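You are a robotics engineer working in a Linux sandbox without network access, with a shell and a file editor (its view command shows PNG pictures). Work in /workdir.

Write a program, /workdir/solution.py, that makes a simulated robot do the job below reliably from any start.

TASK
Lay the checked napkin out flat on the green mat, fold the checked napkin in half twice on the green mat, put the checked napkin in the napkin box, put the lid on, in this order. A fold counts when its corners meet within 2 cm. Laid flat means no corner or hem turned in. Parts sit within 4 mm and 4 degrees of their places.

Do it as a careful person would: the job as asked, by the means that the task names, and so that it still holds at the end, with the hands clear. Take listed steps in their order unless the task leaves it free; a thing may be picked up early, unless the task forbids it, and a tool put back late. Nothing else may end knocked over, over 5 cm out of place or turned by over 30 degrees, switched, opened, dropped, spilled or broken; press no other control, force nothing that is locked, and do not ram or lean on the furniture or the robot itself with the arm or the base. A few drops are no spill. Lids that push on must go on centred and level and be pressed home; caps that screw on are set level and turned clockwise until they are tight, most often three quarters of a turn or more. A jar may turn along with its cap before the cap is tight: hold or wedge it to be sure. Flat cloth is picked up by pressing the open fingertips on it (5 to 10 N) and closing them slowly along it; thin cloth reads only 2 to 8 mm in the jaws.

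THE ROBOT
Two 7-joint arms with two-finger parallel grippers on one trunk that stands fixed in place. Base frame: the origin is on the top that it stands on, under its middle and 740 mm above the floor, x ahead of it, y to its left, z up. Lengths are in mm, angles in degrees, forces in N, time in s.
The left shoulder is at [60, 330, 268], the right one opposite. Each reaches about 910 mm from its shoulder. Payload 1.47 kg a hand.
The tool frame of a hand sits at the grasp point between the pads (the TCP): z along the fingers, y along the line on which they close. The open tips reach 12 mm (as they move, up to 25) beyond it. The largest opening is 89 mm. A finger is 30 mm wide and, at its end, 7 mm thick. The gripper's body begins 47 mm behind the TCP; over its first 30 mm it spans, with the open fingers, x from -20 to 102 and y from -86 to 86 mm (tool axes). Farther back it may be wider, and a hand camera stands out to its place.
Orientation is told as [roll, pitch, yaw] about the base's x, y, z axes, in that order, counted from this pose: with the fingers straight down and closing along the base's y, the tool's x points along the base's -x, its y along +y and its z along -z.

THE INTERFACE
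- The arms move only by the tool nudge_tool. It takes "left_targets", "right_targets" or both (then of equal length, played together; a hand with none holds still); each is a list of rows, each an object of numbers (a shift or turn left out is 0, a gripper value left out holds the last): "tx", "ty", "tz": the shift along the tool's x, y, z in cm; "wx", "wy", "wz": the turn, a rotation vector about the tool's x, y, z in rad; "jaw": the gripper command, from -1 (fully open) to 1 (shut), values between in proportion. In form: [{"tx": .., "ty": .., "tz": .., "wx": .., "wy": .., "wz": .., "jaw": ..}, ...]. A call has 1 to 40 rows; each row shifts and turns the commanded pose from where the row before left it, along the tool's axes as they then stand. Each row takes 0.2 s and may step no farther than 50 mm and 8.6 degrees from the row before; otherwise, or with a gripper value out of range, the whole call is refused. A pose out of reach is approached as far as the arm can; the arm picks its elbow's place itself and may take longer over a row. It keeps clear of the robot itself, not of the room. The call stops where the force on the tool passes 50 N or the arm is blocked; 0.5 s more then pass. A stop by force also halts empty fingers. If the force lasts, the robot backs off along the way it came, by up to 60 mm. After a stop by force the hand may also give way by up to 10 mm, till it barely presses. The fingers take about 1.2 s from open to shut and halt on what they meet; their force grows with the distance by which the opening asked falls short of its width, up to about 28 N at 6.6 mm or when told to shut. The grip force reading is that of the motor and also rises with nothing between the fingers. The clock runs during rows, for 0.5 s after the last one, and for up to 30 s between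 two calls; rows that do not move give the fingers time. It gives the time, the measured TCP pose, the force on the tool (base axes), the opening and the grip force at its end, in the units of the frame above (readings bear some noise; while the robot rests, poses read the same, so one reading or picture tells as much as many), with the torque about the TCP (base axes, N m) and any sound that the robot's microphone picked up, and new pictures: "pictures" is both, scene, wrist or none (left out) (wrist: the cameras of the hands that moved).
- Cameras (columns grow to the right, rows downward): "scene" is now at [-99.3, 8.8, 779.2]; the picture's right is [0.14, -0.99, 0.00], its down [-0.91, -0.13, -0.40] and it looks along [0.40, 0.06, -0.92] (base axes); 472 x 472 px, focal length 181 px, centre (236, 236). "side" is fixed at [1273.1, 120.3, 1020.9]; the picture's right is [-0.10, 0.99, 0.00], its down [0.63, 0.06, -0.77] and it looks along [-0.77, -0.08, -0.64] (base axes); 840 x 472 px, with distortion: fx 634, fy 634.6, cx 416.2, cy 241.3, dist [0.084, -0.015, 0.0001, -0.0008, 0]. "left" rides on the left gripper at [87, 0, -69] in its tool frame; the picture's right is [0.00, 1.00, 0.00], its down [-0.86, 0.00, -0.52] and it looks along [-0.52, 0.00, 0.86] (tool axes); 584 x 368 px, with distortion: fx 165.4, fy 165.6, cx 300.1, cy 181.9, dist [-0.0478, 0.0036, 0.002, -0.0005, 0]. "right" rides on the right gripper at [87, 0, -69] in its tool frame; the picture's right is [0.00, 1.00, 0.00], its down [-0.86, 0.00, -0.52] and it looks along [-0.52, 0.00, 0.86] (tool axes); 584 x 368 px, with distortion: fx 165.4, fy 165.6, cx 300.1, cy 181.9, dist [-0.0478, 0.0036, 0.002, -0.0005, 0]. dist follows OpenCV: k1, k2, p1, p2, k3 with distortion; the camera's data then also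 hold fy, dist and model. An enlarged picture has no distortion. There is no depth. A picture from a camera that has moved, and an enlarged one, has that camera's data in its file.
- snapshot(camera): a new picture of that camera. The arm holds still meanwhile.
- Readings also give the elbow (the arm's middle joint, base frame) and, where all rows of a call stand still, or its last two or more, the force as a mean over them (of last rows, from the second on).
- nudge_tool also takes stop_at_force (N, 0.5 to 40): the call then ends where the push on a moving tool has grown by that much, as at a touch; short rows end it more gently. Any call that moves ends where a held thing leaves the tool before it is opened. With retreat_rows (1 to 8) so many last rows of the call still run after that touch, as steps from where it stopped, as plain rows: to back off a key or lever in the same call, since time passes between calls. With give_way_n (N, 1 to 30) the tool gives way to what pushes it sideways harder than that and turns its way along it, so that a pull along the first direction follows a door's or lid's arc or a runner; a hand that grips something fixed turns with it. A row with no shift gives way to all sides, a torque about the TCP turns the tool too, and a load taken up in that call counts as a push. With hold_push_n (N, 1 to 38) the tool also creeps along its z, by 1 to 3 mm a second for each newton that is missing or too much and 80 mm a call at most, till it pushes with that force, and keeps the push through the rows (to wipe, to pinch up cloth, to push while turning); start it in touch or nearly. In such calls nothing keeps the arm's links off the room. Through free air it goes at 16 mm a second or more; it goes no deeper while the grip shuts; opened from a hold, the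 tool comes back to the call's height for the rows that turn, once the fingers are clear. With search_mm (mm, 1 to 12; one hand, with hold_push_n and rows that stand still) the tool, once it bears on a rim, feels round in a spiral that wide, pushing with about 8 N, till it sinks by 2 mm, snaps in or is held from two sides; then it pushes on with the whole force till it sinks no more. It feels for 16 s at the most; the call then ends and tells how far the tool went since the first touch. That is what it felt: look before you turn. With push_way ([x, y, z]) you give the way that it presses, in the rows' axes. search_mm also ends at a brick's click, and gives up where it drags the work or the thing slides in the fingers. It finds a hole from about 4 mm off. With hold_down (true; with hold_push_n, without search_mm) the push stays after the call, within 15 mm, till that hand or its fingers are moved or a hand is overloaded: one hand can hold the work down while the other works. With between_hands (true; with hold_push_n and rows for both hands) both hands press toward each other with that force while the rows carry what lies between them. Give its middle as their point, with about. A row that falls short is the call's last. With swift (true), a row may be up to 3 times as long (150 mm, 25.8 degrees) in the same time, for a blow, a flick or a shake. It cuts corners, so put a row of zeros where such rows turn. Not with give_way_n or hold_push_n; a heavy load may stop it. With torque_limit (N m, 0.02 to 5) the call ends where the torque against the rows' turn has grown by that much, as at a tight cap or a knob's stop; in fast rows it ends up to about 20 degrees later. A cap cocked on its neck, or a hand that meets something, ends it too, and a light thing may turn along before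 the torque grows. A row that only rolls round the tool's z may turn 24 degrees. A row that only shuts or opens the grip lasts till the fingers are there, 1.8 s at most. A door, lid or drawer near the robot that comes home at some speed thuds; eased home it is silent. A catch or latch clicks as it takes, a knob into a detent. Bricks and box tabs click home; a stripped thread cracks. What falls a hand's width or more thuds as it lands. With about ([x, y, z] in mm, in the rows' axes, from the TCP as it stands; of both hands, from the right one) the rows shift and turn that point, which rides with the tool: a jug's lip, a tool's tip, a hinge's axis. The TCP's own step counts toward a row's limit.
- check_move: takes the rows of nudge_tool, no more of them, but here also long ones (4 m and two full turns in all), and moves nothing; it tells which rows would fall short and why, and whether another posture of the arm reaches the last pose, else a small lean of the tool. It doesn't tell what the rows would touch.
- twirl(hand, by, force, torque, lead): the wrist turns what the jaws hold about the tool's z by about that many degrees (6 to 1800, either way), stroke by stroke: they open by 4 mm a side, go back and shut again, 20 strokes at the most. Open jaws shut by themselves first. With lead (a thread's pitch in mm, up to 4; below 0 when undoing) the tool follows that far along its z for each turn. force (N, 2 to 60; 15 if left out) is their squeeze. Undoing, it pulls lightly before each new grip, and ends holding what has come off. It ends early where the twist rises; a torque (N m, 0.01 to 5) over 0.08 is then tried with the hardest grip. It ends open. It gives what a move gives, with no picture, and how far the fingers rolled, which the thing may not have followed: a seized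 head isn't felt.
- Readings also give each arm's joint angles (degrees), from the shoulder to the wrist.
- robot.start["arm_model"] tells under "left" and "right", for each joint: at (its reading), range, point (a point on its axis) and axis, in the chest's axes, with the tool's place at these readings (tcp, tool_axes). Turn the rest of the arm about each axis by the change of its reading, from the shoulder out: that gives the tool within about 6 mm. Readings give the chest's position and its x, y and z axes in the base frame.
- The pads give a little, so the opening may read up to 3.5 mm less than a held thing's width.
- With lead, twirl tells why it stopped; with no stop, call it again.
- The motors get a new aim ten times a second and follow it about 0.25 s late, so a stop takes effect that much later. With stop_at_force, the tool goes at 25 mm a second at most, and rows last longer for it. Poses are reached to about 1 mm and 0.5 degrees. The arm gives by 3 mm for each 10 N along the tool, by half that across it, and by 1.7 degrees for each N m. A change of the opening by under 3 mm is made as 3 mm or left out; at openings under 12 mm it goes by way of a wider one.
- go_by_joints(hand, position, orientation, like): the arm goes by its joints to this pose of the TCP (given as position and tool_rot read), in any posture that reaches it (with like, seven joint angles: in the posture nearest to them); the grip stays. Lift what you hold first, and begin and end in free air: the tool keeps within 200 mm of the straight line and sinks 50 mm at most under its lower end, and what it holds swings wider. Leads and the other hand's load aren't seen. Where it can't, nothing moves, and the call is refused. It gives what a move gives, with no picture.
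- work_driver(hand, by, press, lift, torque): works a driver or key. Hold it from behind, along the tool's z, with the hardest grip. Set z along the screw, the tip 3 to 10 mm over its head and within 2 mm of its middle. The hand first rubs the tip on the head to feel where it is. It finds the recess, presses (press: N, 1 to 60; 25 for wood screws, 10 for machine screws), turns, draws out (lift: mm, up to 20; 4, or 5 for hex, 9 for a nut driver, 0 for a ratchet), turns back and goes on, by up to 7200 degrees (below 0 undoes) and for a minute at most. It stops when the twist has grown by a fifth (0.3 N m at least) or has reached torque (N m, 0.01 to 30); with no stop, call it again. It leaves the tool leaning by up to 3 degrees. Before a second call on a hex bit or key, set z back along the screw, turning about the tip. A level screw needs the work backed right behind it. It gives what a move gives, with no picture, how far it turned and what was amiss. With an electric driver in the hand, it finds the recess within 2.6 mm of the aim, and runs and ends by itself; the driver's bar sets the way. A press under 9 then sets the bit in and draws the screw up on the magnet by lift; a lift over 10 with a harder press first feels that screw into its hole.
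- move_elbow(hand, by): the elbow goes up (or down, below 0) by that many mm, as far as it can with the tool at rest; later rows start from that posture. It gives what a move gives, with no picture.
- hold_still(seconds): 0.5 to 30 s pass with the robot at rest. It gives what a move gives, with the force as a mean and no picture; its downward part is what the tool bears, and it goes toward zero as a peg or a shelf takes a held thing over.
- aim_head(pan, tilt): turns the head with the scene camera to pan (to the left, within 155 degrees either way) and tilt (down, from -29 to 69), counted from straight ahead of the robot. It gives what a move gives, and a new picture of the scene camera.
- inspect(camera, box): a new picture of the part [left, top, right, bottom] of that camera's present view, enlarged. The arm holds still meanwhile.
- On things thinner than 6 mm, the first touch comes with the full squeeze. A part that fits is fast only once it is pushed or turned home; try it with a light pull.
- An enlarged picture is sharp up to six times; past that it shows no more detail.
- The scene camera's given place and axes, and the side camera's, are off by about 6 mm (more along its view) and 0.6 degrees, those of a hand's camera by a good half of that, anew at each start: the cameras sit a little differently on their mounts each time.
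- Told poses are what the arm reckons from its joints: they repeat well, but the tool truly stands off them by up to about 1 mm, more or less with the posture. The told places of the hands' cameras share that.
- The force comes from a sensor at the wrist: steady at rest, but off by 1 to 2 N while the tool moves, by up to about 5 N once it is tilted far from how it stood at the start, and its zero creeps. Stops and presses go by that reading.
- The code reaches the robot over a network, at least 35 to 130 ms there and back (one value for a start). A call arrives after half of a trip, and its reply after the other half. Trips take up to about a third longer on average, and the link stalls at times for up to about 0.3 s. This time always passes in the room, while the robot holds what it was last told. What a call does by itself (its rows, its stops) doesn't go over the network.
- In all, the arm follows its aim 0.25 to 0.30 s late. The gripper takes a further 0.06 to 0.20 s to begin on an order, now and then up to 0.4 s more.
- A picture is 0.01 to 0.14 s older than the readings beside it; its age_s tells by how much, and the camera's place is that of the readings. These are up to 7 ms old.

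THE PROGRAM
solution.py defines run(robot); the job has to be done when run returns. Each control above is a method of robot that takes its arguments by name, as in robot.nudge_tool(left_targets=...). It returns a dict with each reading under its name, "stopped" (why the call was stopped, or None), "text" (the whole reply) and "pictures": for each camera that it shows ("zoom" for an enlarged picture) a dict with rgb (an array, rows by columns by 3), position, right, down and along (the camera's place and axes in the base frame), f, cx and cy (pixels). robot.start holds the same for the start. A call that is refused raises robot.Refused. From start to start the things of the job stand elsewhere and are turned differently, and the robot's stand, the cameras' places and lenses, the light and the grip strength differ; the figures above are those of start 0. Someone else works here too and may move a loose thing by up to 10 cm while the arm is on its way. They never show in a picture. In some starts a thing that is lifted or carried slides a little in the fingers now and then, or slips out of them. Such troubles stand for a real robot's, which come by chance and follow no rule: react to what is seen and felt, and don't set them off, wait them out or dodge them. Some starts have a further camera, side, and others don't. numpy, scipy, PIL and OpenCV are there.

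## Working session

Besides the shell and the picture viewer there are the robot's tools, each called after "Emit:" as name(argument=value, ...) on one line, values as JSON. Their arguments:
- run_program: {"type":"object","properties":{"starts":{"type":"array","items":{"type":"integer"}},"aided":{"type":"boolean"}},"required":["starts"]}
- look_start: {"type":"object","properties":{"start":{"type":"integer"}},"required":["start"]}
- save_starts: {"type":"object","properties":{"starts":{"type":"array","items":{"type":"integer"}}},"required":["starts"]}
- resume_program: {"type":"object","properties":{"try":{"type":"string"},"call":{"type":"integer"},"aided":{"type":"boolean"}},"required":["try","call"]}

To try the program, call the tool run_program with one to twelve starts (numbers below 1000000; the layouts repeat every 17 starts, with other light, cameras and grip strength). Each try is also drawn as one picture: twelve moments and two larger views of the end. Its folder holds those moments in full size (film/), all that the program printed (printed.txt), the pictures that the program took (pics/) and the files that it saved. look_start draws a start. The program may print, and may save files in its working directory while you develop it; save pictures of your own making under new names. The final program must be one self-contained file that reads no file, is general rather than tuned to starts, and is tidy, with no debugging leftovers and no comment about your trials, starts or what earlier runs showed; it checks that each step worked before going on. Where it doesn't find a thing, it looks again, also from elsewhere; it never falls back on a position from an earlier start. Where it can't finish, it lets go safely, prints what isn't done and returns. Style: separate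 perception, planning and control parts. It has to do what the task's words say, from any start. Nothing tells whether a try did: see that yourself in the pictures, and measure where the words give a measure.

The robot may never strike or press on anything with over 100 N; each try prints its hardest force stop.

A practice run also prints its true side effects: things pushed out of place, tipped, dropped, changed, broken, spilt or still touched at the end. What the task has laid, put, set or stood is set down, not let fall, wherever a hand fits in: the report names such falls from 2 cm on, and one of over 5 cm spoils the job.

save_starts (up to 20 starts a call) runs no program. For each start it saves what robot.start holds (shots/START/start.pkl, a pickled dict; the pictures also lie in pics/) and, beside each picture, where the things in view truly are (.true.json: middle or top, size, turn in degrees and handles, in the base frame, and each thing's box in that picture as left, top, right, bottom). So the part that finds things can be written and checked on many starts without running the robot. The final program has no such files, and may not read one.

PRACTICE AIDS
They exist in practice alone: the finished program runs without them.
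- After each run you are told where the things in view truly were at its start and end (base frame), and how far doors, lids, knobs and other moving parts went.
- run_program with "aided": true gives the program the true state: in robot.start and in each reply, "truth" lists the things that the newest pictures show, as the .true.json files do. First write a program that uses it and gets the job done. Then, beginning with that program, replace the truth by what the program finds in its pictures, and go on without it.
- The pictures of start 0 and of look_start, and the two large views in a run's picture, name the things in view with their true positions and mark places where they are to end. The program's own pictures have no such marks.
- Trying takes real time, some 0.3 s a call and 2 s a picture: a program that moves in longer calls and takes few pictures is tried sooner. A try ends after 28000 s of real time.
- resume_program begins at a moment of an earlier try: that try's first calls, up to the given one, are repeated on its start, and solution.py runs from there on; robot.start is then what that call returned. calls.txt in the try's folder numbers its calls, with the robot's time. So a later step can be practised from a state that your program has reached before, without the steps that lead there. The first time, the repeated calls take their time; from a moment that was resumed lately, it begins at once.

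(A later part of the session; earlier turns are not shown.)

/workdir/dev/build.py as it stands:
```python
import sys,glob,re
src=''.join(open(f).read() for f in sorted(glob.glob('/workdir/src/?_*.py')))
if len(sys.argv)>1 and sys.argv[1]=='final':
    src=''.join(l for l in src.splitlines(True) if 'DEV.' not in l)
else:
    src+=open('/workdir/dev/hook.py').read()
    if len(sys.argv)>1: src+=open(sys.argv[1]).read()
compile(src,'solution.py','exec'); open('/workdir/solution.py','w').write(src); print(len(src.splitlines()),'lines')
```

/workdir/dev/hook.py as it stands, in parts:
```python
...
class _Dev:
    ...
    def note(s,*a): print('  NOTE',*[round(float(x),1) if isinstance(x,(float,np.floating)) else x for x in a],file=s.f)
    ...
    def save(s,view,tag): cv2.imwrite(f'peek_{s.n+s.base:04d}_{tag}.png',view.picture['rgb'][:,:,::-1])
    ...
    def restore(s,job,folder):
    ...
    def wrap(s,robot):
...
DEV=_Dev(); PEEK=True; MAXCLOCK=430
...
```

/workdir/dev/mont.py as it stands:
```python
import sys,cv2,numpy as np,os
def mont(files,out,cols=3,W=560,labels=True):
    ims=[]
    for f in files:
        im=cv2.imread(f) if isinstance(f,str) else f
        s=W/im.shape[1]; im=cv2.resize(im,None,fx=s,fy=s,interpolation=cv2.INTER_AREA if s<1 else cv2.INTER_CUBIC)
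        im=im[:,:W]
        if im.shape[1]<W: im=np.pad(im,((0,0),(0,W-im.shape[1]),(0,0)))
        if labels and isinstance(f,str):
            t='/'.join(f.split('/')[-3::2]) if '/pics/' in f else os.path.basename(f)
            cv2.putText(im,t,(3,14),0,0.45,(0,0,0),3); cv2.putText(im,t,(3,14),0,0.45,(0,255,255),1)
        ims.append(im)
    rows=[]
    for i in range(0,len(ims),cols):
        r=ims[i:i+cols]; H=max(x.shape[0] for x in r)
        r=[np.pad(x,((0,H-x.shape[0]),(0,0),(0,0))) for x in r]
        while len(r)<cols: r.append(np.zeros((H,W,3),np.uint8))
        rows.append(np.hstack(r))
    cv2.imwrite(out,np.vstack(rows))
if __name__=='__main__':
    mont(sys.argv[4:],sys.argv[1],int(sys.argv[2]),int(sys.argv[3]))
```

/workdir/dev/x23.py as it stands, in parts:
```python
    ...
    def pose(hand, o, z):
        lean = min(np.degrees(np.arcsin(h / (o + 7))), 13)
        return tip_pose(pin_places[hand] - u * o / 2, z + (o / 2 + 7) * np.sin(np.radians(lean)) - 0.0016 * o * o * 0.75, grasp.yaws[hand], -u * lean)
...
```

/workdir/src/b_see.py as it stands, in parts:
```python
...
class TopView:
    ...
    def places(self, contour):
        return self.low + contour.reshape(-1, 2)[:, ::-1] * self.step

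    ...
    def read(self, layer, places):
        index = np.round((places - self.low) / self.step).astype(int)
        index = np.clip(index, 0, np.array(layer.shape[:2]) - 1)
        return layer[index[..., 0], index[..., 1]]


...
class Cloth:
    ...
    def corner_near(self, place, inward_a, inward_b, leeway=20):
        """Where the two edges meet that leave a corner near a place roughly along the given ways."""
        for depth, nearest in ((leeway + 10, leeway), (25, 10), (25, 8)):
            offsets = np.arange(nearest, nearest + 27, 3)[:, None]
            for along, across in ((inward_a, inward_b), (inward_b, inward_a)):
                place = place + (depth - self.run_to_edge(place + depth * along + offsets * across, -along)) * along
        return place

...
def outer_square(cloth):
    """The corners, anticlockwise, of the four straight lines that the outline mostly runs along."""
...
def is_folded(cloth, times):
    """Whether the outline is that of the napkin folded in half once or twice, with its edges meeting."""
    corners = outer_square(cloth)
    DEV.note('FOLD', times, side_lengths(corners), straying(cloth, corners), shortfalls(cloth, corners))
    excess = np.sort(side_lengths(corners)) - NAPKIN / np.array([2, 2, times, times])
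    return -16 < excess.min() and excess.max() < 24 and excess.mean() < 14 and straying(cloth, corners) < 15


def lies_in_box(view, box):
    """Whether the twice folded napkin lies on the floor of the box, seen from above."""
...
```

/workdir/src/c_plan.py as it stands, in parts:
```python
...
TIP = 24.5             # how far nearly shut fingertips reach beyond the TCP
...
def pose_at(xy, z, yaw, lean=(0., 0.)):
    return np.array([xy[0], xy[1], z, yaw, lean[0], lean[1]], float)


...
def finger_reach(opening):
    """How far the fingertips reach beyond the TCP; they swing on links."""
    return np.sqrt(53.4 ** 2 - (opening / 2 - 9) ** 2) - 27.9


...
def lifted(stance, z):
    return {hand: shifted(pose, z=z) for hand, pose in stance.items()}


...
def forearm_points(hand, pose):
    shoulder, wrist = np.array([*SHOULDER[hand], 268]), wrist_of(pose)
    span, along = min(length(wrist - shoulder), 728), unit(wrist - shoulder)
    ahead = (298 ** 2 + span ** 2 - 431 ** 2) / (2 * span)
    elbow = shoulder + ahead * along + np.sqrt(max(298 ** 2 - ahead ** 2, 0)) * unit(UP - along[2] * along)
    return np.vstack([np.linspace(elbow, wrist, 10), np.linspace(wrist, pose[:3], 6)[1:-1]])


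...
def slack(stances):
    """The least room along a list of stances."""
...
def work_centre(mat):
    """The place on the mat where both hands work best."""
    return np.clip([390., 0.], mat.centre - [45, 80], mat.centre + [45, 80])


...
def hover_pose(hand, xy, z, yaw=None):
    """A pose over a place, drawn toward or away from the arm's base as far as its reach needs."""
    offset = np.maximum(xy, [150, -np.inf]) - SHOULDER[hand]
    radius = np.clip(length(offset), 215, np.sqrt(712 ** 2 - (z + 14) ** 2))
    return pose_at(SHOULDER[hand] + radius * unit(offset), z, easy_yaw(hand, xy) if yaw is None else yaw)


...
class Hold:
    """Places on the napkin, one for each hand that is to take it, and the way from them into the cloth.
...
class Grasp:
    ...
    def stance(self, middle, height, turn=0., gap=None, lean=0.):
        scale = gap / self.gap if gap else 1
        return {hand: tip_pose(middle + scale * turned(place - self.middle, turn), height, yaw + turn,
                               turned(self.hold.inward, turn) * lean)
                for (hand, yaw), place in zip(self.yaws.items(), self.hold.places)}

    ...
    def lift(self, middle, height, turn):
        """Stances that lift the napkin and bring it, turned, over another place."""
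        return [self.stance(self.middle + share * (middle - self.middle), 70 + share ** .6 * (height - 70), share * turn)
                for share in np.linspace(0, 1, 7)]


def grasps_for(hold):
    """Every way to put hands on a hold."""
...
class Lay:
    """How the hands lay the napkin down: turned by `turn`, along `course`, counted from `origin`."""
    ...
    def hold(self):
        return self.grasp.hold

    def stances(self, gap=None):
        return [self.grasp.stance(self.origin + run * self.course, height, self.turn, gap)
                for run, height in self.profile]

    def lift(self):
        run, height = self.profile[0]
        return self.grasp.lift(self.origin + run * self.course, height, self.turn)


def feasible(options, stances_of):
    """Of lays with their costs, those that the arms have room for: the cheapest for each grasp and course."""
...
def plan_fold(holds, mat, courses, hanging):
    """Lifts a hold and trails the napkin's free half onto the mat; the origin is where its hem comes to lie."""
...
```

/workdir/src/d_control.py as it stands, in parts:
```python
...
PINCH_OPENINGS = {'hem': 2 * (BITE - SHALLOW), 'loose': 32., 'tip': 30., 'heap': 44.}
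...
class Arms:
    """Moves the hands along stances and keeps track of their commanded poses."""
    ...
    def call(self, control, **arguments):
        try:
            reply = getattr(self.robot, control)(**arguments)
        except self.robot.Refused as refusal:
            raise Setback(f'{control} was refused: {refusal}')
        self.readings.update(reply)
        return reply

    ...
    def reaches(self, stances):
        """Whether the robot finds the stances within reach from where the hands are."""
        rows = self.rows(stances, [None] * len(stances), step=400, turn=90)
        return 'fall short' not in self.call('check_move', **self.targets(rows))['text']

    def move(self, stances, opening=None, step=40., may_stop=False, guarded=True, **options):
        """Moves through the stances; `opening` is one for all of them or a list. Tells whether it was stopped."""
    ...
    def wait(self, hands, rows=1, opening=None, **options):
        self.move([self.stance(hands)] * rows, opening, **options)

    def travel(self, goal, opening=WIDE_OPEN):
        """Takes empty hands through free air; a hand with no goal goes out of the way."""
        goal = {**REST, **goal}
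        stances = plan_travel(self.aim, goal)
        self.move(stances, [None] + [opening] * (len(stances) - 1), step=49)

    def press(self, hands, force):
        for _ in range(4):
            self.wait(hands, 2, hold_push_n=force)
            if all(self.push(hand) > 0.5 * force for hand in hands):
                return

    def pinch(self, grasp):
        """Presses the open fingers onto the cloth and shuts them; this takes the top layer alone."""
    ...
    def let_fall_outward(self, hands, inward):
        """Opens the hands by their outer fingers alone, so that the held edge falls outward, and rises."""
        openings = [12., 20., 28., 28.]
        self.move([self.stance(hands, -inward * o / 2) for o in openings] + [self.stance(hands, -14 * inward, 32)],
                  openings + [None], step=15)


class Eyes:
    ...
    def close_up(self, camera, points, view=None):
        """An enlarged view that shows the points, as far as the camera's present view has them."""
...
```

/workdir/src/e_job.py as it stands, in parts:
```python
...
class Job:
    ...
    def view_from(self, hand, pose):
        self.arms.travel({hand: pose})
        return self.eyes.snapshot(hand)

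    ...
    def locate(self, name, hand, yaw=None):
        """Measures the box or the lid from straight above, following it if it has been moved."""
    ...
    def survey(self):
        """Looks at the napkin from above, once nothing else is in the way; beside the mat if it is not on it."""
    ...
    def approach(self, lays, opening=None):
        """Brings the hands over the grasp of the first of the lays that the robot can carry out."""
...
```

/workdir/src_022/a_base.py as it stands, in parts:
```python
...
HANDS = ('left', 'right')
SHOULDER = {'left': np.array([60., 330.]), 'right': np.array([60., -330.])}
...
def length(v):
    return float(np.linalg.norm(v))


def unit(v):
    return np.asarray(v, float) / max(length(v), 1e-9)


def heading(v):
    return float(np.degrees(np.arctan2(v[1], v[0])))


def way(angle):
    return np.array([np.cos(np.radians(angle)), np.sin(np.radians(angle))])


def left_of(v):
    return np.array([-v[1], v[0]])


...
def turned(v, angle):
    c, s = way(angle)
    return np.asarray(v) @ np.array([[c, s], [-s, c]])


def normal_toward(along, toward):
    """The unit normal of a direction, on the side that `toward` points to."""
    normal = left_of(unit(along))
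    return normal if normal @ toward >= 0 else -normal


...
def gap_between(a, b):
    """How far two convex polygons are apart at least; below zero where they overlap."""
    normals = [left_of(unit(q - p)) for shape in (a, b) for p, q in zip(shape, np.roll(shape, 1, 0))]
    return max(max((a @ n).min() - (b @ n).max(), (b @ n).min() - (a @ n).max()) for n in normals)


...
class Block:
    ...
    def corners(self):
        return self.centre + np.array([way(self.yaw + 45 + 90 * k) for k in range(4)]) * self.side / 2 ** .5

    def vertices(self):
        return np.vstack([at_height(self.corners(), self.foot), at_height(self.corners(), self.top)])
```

```bash
cd /workdir; ls -d runs/029* runs/030*; for d in runs/029* runs/030*; do stat -c '%w %y' $d/log.txt; grep -E "NOTE (T|SHARE|EXC|restored)" $d/log.txt | sed 's/  NOTE //; s/, /,/g'; done
```

```text
runs/029_start2
runs/030_start6
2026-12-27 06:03:55.025701810 +0000 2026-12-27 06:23:42.577758582 +0000
restored 354.6 354.9
T before [[304,155,2],[294,159,5],[283,-156,7],[272,-152,4]] [88.8,88.8]
SHARE scoop [(4.6,[-15.0,-37.0]),(5.7,[-11.0,-2.0])]
SHARE scoopmid [(6.5,[-17.0,-22.0]),(8.7,[-2.0,-17.0])]
T scoopmid [[304,155,2],[294,159,4],[282,-157,7],[272,-153,5]] [23.2,23.6]
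T scoop [[296,159,5],[297,127,90],[324,-139,58],[273,-150,2]] [2.0,8.0]
T before [[296,155,6],[294,159,2],[313,-153,2],[272,-151,3]] [88.8,88.4]
SHARE squeeze [(4.1,[-10.0,2.0]),(6.3,[-2.0,-3.0])]
T squeeze [[327,169,107],[322,174,104],[275,-126,81],[255,-124,95]] [1.6,2.4]
T before [[270,156,4],[272,155,1],[318,-141,14],[268,-146,10]] [88.4,88.4]
SHARE deep60 [(9.9,[-8.0,14.0]),(7.3,[-3.0,-7.0])]
EXCEPTION Traceback (most recent call last):
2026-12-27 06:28:01.629770966 +0000 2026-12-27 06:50:49.205836345 +0000
restored 326.3 326.7
T before [[287,81,12],[292,81,13],[308,-226,5],[293,-228,1]] [89.0,88.3]
SHARE scoop [(6.1,[-11.0,-11.0]),(3.3,[-6.0,-12.0])]
SHARE scoopmid [(4.8,[-4.0,-6.0]),(3.6,[-11.0,-19.0])]
T scoopmid [[288,83,12],[294,83,13],[307,-226,5],[293,-228,1]] [23.0,22.7]
T scoop [[303,49,97],[305,26,104],[308,-196,92],[298,-220,1]] [1.9,1.6]
T before [[298,89,11],[299,86,13],[303,-222,8],[291,-221,1]] [88.3,89.0]
SHARE squeeze [(3.4,[-12.0,12.0]),(6.4,[-2.0,0.0])]
EXCEPTION Traceback (most recent call last):
```

```bash
cd /workdir; python3 dev/mont.py v/m.png 5 390 runs/029_start2/peek_*scoop* runs/029_start2/peek_*squeeze* runs/029_start2/top_0[123].png runs/030_start6/peek_*scoop* runs/030_start6/top_02.png runs/030_start6/film/11*; tail -18 runs/030_start6/log.txt | head -5 | cut -c1-260
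```

```text
    ! stopped in row 1 (left hand): the held thing left the tool; the commanded pose is now the measured one
  NOTE EXCEPTION Traceback (most recent call last):
  File "solution.py", line 1872, in run
    try: (experiment if 'experiment' in globals() else _run)(DEV.wrap(robot))
         ~~~~~~~~~~~~~~~~~~~~~~~~~~~~~~~~~~~~~~~~~~~~~~~~~~~^^^^^^^^^^^^^^^^^
```

View /workdir/v/m.png

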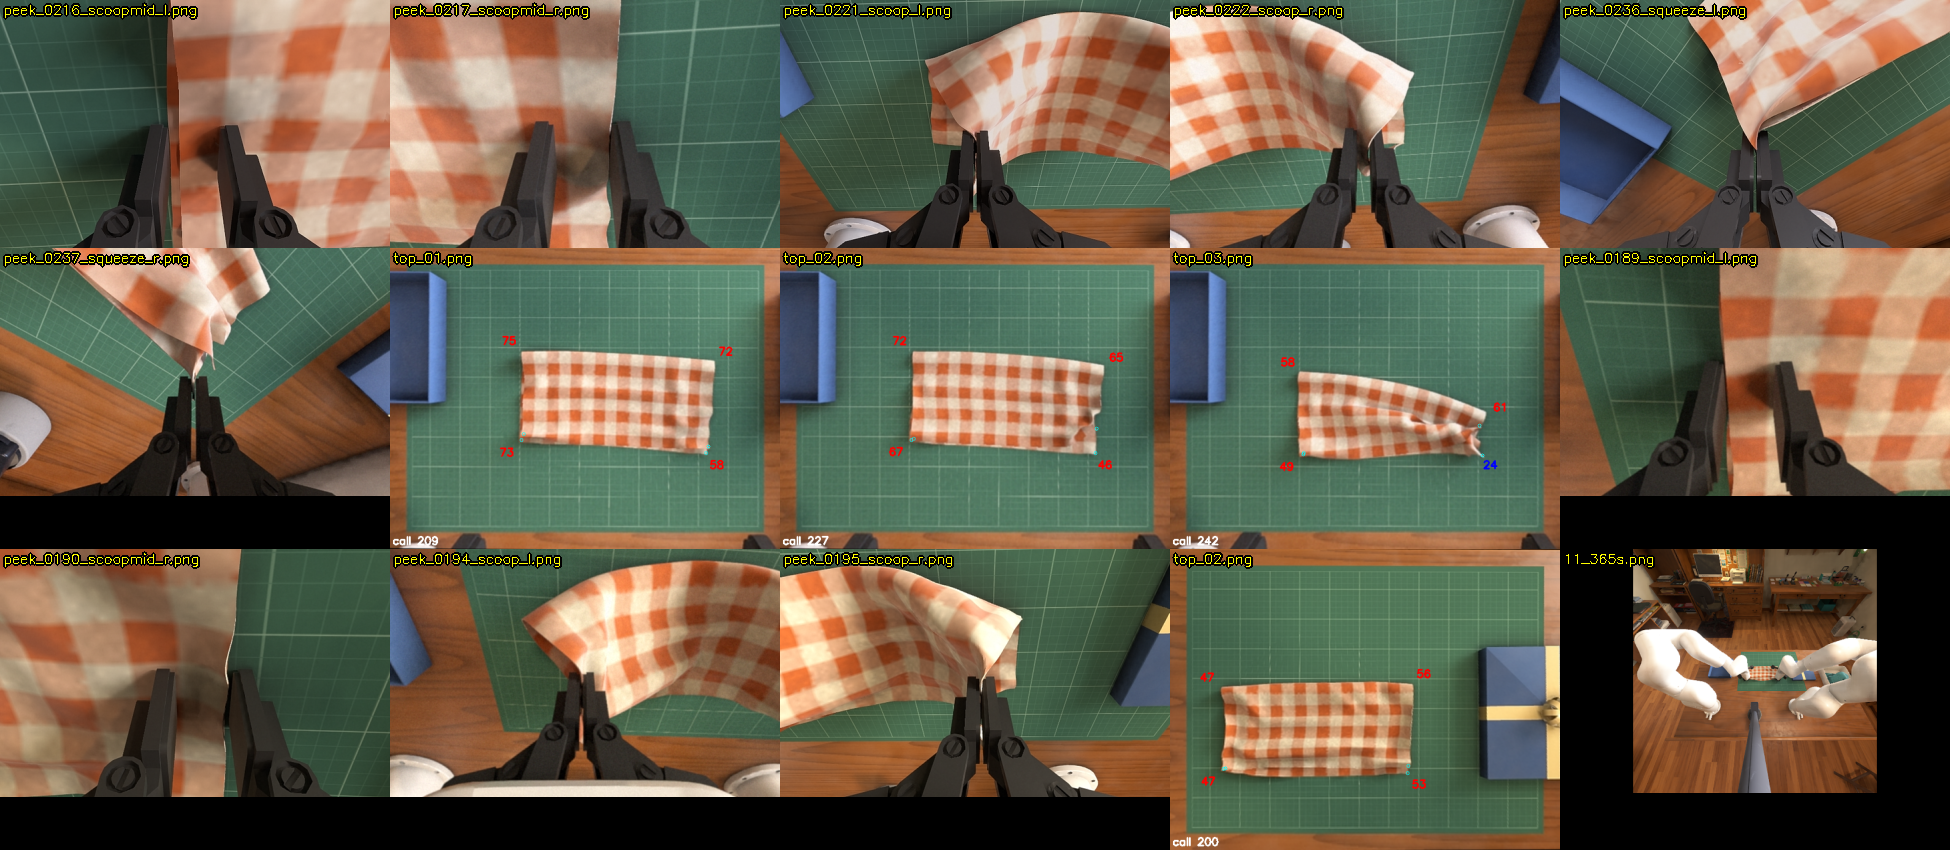

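```bash
cd /workdir; cat > dev/x30.py <<'E'

def truth(job,tag,hands=HANDS,box=(170,90,430,300)):
    for hand in hands:
        d=job.arms.call('inspect',camera=hand,box=list(box)); cv2.imwrite(f'peek_{DEV.n+DEV.base:04d}_{tag}_{hand[0]}.png',d['pictures']['zoom']['rgb'][:,:,::-1])
    return np.array(DEV.truth['checked napkin']['own_corners'],float)
def rel(C,o,c,tag):
    DEV.note('REL',tag,np.round(np.c_[(C[:,:2]-o)@c,(C[:,:2]-o)@left_of(c),C[:,2]]).astype(int).tolist())
def result(job,tag):
    C=truth(job,'',()); D=np.linalg.norm(C[:,None]-C,axis=-1)
    DEV.note('RESULT',tag,np.round(np.sort(D[np.triu_indices(4,1)])).astype(int).tolist(),'top',DEV.truth['checked napkin']['top_z'])
def hand_footprint(pose):
    return pose[:2]+turned(np.array([(20,62),(-20,62),(-105,25),(-105,-25),(-20,-62),(20,-62)],float),pose[3])
def probe(job):
    a=job.arms
    for opening in (56,):
      for cl,cr in ((45,-45),(-135,-45),(-135,-90),(-45,-90),(45,-90),(90,-90)):
        st=lambda gap:{'left':pose_at((400,gap/2),110,cl-180),'right':pose_at((400,-gap/2),110,cr-180)}
        a.travel(st(260),opening)
        ok=[g for g in (170,160,150,140,130,120,110) if a.reaches([st(g)])]
        DEV.note('PROBE',opening,cl,cr,min(ok,default=None))
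def corner_hold(corners,centre,depth=10):
    along=unit(corners[-1]-corners[0]) if len(corners)==2 else None
    if along is None:
        d=unit(centre-corners[0]); return Hold('corner',[corners[0]+depth*d],d,depth,closing=[left_of(d)])
    inward=normal_toward(along,centre-corners[0]); ds=[unit(inward+along),unit(inward-along)]
    return Hold('corner',[p+depth*d for p,d in zip(corners,ds)],inward,depth*.707,length(corners[1]-corners[0]),[left_of(d) for d in ds],depth*.707)
PINCH_OPENINGS['corner']=56.
def squeeze(a,g):
    S=g.stance(g.middle,0); r=finger_reach(56)-TIP
    a.move([lifted(S,30),lifted(S,r+2.5)],56,step=25)
    a.press(S,6)
    for k in range(3):
        if not a.wait(S,opening=0,hold_push_n=6,may_stop=True): break
    a.move([a.stance(S,z=14)],may_stop=True)
    DEV.note('squeezed',[a.opening(h) for h in S])
def _wait(self,hands,rows=1,opening=None,**options): return self.move([self.stance(hands)]*rows,opening,**options)
Arms.wait=_wait
def quad(cloth):
    rough=outer_square(cloth)
    return np.array([cloth.corner_near(p,unit(rough[k-1]-p),unit(rough[k-3]-p)) for k,p in enumerate(rough)])
def experiment(robot):
    job=Job(robot); two=robot.start['clock']>340; DEV.restore(job,'028_start2' if two else '028_start6'); a=job.arms
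    if two: probe(job)
    cloth=job.survey(); Q=quad(cloth); C0=truth(job,'',())
    holds=[corner_hold([p,q],Q.mean(0)) for p,q in zip(Q,np.roll(Q,-1,0)) if length(p-q)<220]
    lay=job.approach(plan_fold(holds,job.mat,(0,180,15,-15,165,-165),305)); g=lay.grasp
    order=np.argsort((C0[:,:2]-g.middle)@lay.hold.inward); low=order[2:]; rel(C0[order],g.middle,lay.hold.inward,'before')
    k=int(np.argmin([length(p-C0[order[0],:2]) for p in lay.hold.places])); hand=list(g.yaws)[k]
    offset=C0[order[:2],:2].mean(0)-lay.hold.places[k]
    squeeze(a,g); rel(truth(job,'squeezed')[order],g.middle,lay.hold.inward,'squeezed')
    a.move(lay.lift(),step=35); a.wait(HANDS,4)
    rel(truth(job,'hang',(hand,),(100,40,500,330))[order],lay.origin,lay.course,'hanging')
    a.move(lay.stances(),step=18)
    C=truth(job,'turn',HANDS,(100,0,500,300)); rel(C[order],lay.origin,lay.course,'turn')
    run,height=lay.profile[-1]; c=lay.course
    def goal(C): return C[low,:2].mean(0)-turned(offset+lay.hold.places[k]-g.middle,lay.turn)
    o=goal(C); run=(lay.origin+run*c-o)@c
    a.move(Lay(g,lay.turn,c,o,[(0.5*run+6,0.55*height),(45,32)]).stances(),step=15)
    C=truth(job,'near'); rel(C[order],lay.origin,c,'near'); o=goal(C)
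    a.move(Lay(g,lay.turn,c,o,[(16,16),(4,8),(0,4)]).stances(),step=12)
    rel(truth(job,'landed')[order],lay.origin,c,'landed')
    a.move([a.stance(HANDS)]*4+[a.stance(HANDS,z=40)],[12,24,36,48,48],step=15)
    rel(truth(job,'released')[order],lay.origin,c,'released')
    cloth=job.survey(); result(job,'f2'); is_folded(cloth,2)
    C=truth(job,'',()); Q=quad(cloth); K=min(Q,key=lambda p:length(p-C[:,:2].mean(0)))
    box=job.locate('box','left'); hold=corner_hold([K],Q.mean(0))
    profile=[(-110,275),(-100,235),(-80,190),(-30,130),(30,70),(80,25),(100,12)]
    options=[]
    for gr,j in itertools.product(grasps_for(hold),range(4)):
        course=way(box.yaw+45+90*j); turn=wrap(heading(-course)-heading(hold.inward))
        l=Lay(gr,turn,course,box.centre,profile); options.append((abs(turn)-min(slack(l.stances()),40),l))
    lay=job.approach(feasible(options,Lay.stances)); hs=list(lay.grasp.yaws)
    squeeze(a,lay.grasp); a.move(lay.lift(),step=30); a.wait(hs,3)
    rel(truth(job,'khang',hs,(100,40,500,330)),lay.origin,lay.course,'khang'); DEV.save(job.eyes.close_up('scene',np.array([[*(box.centre+d),z] for d in (-200,200) for z in (0,330)])),'khang_s')
    a.move(lay.stances(),step=15); truth(job,'klanded',hs,(100,0,500,300))
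    a.move([a.stance(hs)]*3+[a.stance(hs,z=50)],[10,18,24,24],step=15,may_stop=True)
    view=job.view_from('left',hover_pose('left',box.centre-87*unit(box.centre-SHOULDER['left']),260))
    DEV.save(job.eyes.close_up('left',replace(box,side=240).vertices(),view),'packed'); lies_in_box(view,box); result(job,'packed')
E
python3 dev/build.py dev/x30.py
```

```text
1951 lines
```

Emit:
resume_program(try="028_start2", call=206, aided=true)

```text
start 2: the program ran to its end; ended at 456 s after 98 calls; force stops 0; side effects: tee tub was pushed out of place; picture: runs/031_start2/film.png
truly, at the start (base frame, mm): checked napkin middle [410.0, 13.0, 20.0], its own corners [[490.0, -5.0, 9.0], [449.0, 87.0, 1.0], [453.0, 63.0, 6.0], [338.0, -107.0, 23.0]], 23% lying open; green mat top [365.0, 50.0, 0.0], turned 90.0 degrees; napkin box top [456.0, 231.0, 4.0], turned 88.0 degrees; napkin box middle [456.0, 231.0, 20.0], turned 88.0 degrees; bow lid middle [358.0, -209.0, 22.0], turned 138.0 degrees
truly, at the end (base frame, mm): checked napkin middle [406.0, 417.0, 20.0], its own corners [[513.0, 319.0, 19.0], [329.0, 349.0, 14.0], [328.0, 362.0, 15.0], [519.0, 306.0, 12.0]], 37% lying open; green mat top [365.0, 50.0, 0.0], turned 90.0 degrees; napkin box top [461.0, 385.0, 4.0], turned 90.0 degrees; napkin box middle [461.0, 385.0, 20.0], turned 90.0 degrees; bow lid middle [439.0, -385.0, 22.0], turned -180.0 degrees; teal t-shirt middle [231.0, -576.0, 36.0], its own corners (two of the hem, then the upper outer ends) [[250.0, -499.0, 5.0], [237.0, -571.0, 5.0], [123.0, -595.0, 5.0], [321.0, -545.0, 5.0]], the middle of its top edge [185.0, -650.0, 9.0], 21% lying open; washing tub middle [222.0, -571.0, 35.0], turned 163.0 degrees
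```

```bash
cd /workdir; d=$(ls -d runs/031*); grep -E "NOTE (REL|PROBE|RESULT|EXC|SETB|plan|squee|FOLD|PACK)" $d/log.txt | sed 's/  NOTE //; s/, /,/g'; python3 dev/mont.py v/m.png 5 390 $d/top_01.png $d/peek_* $d/top_02.png
```

```text
PROBE 56 45 -45 110
PROBE 56 -135 -45 110
PROBE 56 -135 -90 110
PROBE 56 -45 -90 110
PROBE 56 45 -90 110
PROBE 56 90 -90 110
plan corner w162 rl t95 c180 -70
REL before [[-6,66,7],[-2,77,4],[306,70,2],[309,81,5]]
squeezed [1.6,2.4]
REL squeezed [[9,66,19],[10,65,13],[299,60,2],[303,69,5]]
REL hanging [[-62,65,333],[-62,65,327],[-44,42,46],[-40,51,44]]
REL turn [[208,66,164],[209,66,158],[78,23,10],[61,31,8]]
REL near [[127,21,39],[127,21,33],[79,23,11],[61,31,10]]
REL landed [[83,20,10],[84,20,4],[77,29,1],[60,39,1]]
REL released [[86,29,7],[93,30,4],[86,38,5],[73,51,1]]
RESULT f2 [8,9,11,19,26,29] top 38.0
FOLD 2 [170.1 157.4 175.7 156.1] 8.4 [ 5.4  6.2  4.7 10. ]
plan corner w308 l t0 c-46 -110
squeezed [3.2]
REL khang [[-126,0,288],[-63,-97,3],[-77,-89,13],[-114,0,276]]
PACK [216.2 167.8] np.float64(0.78) 99.5
RESULT packed [13,16,186,190,195,199] top 51.0
```

View /workdir/v/m.png

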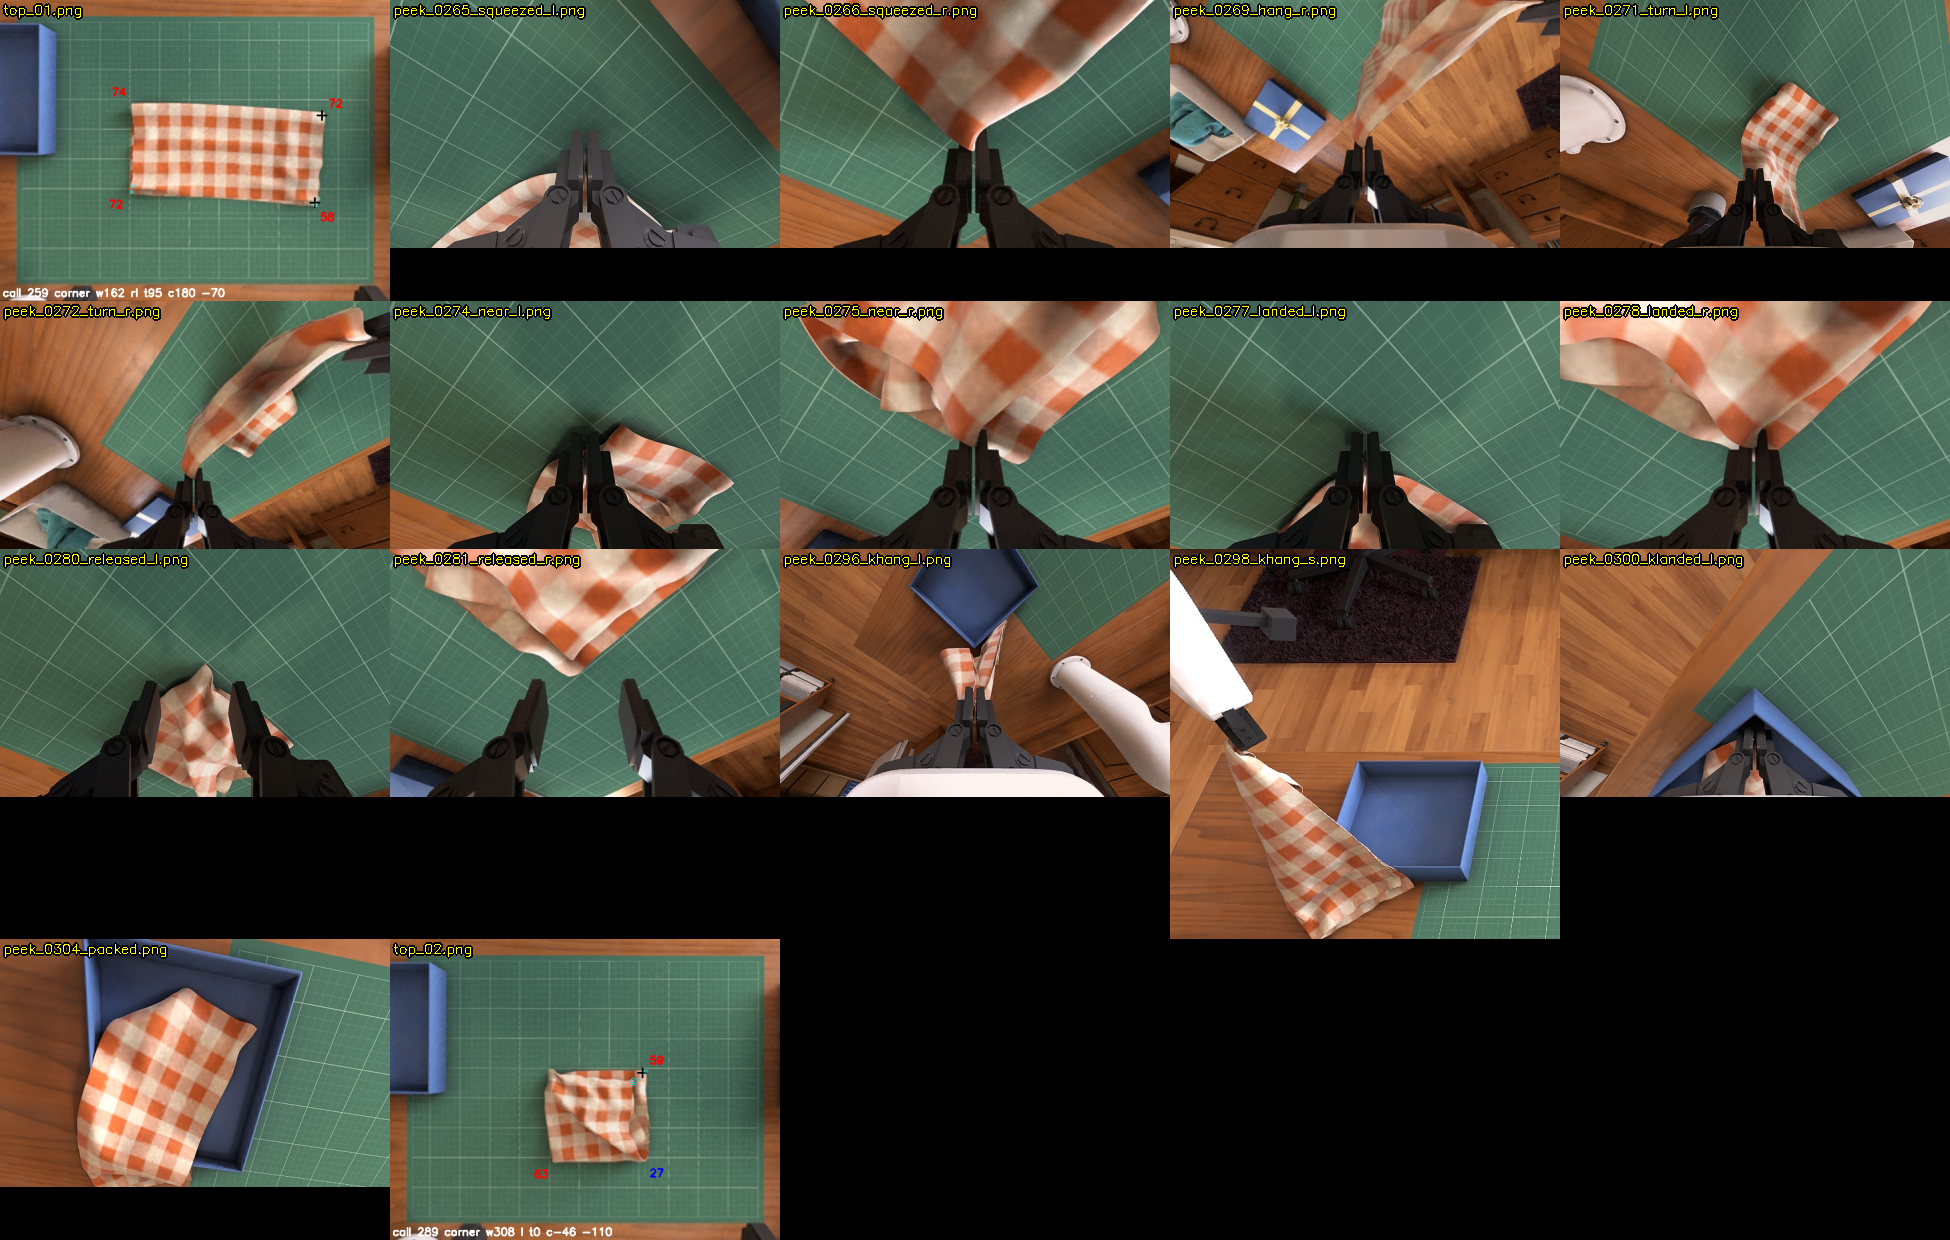

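```bash
cd /workdir; python3 - <<'E'
s=open('dev/x30.py').read()
lib=s[:s.index('def experiment(robot):')]
open('dev/xlib.py','w').write(lib)
open('dev/x32.py','w').write(lib+'''
_ps=pair_slack
def pair_slack(stance):
    left, right = (forearm_points(hand, stance[hand]) for hand in HANDS)
    arms = np.linalg.norm(left[:, None] - right, axis=-1).min() - 80
    if length(stance['left'][:2] - stance['right'][:2]) > 400: return arms
    return min(arms, gap_between(*(hand_footprint(stance[hand]) for hand in HANDS)) - 10)
PINCH_OPENINGS['middle']=30.
def middle_holds(Q,long_only):
    out=[]
    for k in range(2):
        a,b=(Q[k]+Q[k+1])/2,(Q[k+2]+Q[k-1])/2
        if long_only and length(a-b)>220: continue
        u=unit(b-a); inset=min(17,(length(b-a)-121)/2)
        out+=[Hold('middle',[a+inset*u,b-inset*u],s*left_of(u),0,length(b-a),inset=inset) for s in (1,-1)]
    return out
def plan_mid(holds,mat,courses):
    profile=[(-235,178),(-228,140),(-190,110),(-120,65),(-55,25),(-20,8),(-14,4)]
    options=[]
    for hold in holds:
        for g,course in itertools.product(grasps_for(hold),courses):
            turn=wrap(course+180-heading(hold.inward))
            options.append((abs(turn),Lay(g,turn,way(course),work_centre(mat)+90*way(course),profile)))
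    return feasible(options,Lay.stances)
def scene(job,tag,xy):
    DEV.save(job.eyes.close_up('scene',np.array([[*(xy+d),z] for d in (-170,170) for z in (0,200)])),tag+'_s')
def experiment(robot):
    job=Job(robot); two=robot.start['clock']>340; DEV.restore(job,'028_start2' if two else '028_start6'); a=job.arms
    cloth=job.survey(); Q=quad(cloth); C0=truth(job,'',())
    lay=job.approach(plan_mid(middle_holds(Q,True),job.mat,(0,180))); g=lay.grasp
    order=np.argsort((C0[:,:2]-g.middle)@lay.hold.inward); R=lambda C,tag:rel(C[order],g.middle,lay.hold.inward,tag); R(C0,'before')
    a.pinch(g); R(truth(job,'pinched'),'pinched')
    a.move([g.stance(g.middle,45)],step=10); R(truth(job,'tent',box=(150,60,450,300)),'tent')
    k=int(np.argmin([length(p-C0[:,:2].mean(0)) for p in lay.hold.places])); hand=list(g.yaws)[k]
    a.wait([hand],3,60); R(truth(job,'open',(hand,),box=(150,60,450,300)),'open')
    a.move([{hand:g.stance(g.middle,12)[hand]}],step=12); a.wait([hand],opening=0); a.move([g.stance(g.middle,45)],step=12)
    R(truth(job,'regrip',(hand,),box=(150,60,450,300)),'regrip')
    a.move(lay.lift(),step=25); a.wait(HANDS,3); R=lambda C,tag:rel(C[order],lay.origin,lay.course,tag)
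    R(truth(job,'hang',box=(100,40,500,330)),'hang')
    a.move(lay.stances(),step=15); R(truth(job,'landed',box=(100,40,500,330)),'landed')
    a.let_fall_outward(HANDS,-lay.course)
    cloth=job.survey(); R(truth(job,'',()),'end'); result(job,'f2'); is_folded(cloth,2)
''')
E
python3 dev/build.py dev/x32.py; cat > dev/show.sh <<'E'
#!/bin/bash
cd /workdir; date; d=$(ls -d runs/$1*); grep -E -A12 "NOTE EXC" $d/log.txt | tail -4; grep -E "NOTE (REL|PROBE|RESULT|SETB|plan|squee|FOLD|PACK|flat|INFO)|^    ! .*(fall short|stopped)" $d/log.txt | sed 's/  NOTE //; s/, /,/g' | cut -c1-170; python3 dev/mont.py v/m.png 5 ${2:-380} $(ls -tr $d/top_* $d/peek_*)
E
chmod +x dev/show.sh
```

```text
1955 lines
```

Emit:
resume_program(try="028_start2", call=206, aided=true)

```text
start 2: the program ran to its end; ended at 356 s after 3 calls; force stops 0; side effects: tee tub was pushed out of place; picture: runs/032_start2/film.png
truly, at the start (base frame, mm): checked napkin middle [410.0, 13.0, 20.0], its own corners [[490.0, -5.0, 9.0], [449.0, 87.0, 1.0], [453.0, 63.0, 6.0], [338.0, -107.0, 23.0]], 23% lying open; green mat top [365.0, 50.0, 0.0], turned 90.0 degrees; napkin box top [456.0, 231.0, 4.0], turned 88.0 degrees; napkin box middle [456.0, 231.0, 20.0], turned 88.0 degrees; bow lid middle [358.0, -209.0, 22.0], turned 138.0 degrees
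truly, at the end (base frame, mm): checked napkin middle [359.0, -2.0, 2.0], its own corners [[304.0, 155.0, 2.0], [283.0, -156.0, 7.0], [272.0, -152.0, 4.0], [294.0, 159.0, 5.0]], 50% lying open; green mat top [365.0, 50.0, 0.0], turned 90.0 degrees; napkin box top [461.0, 385.0, 4.0], turned 90.0 degrees; napkin box middle [461.0, 385.0, 20.0], turned 90.0 degrees; bow lid middle [439.0, -385.0, 22.0], turned -180.0 degrees
Traceback (most recent call last):
  File "solution.py", line 1872, in run
    try: (experiment if 'experiment' in globals() else _run)(DEV.wrap(robot))
         ~~~~~~~~~~~~~~~~~~~~~~~~~~~~~~~~~~~~~~~~~~~~~~~~~~~^^^^^^^^^^^^^^^^^
  File "solution.py", line 1943, in experiment
    lay=job.approach(plan_mid(middle_holds(Q,True),job.mat,(0,180))); g=lay.grasp
  File "solution.py", line 1597, in approach
    raise Setback('the napkin is out of reach')
<run_path>.Setback: the napkin is out of reach
```

```bash
/workdir/dev/show.sh 032
```

```text
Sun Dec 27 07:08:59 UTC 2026
  File "solution.py", line 1597, in approach
    raise Setback('the napkin is out of reach')
<run_path>.Setback: the napkin is out of reach
ls: cannot access 'runs/032_start2/peek_*': No such file or directory
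```

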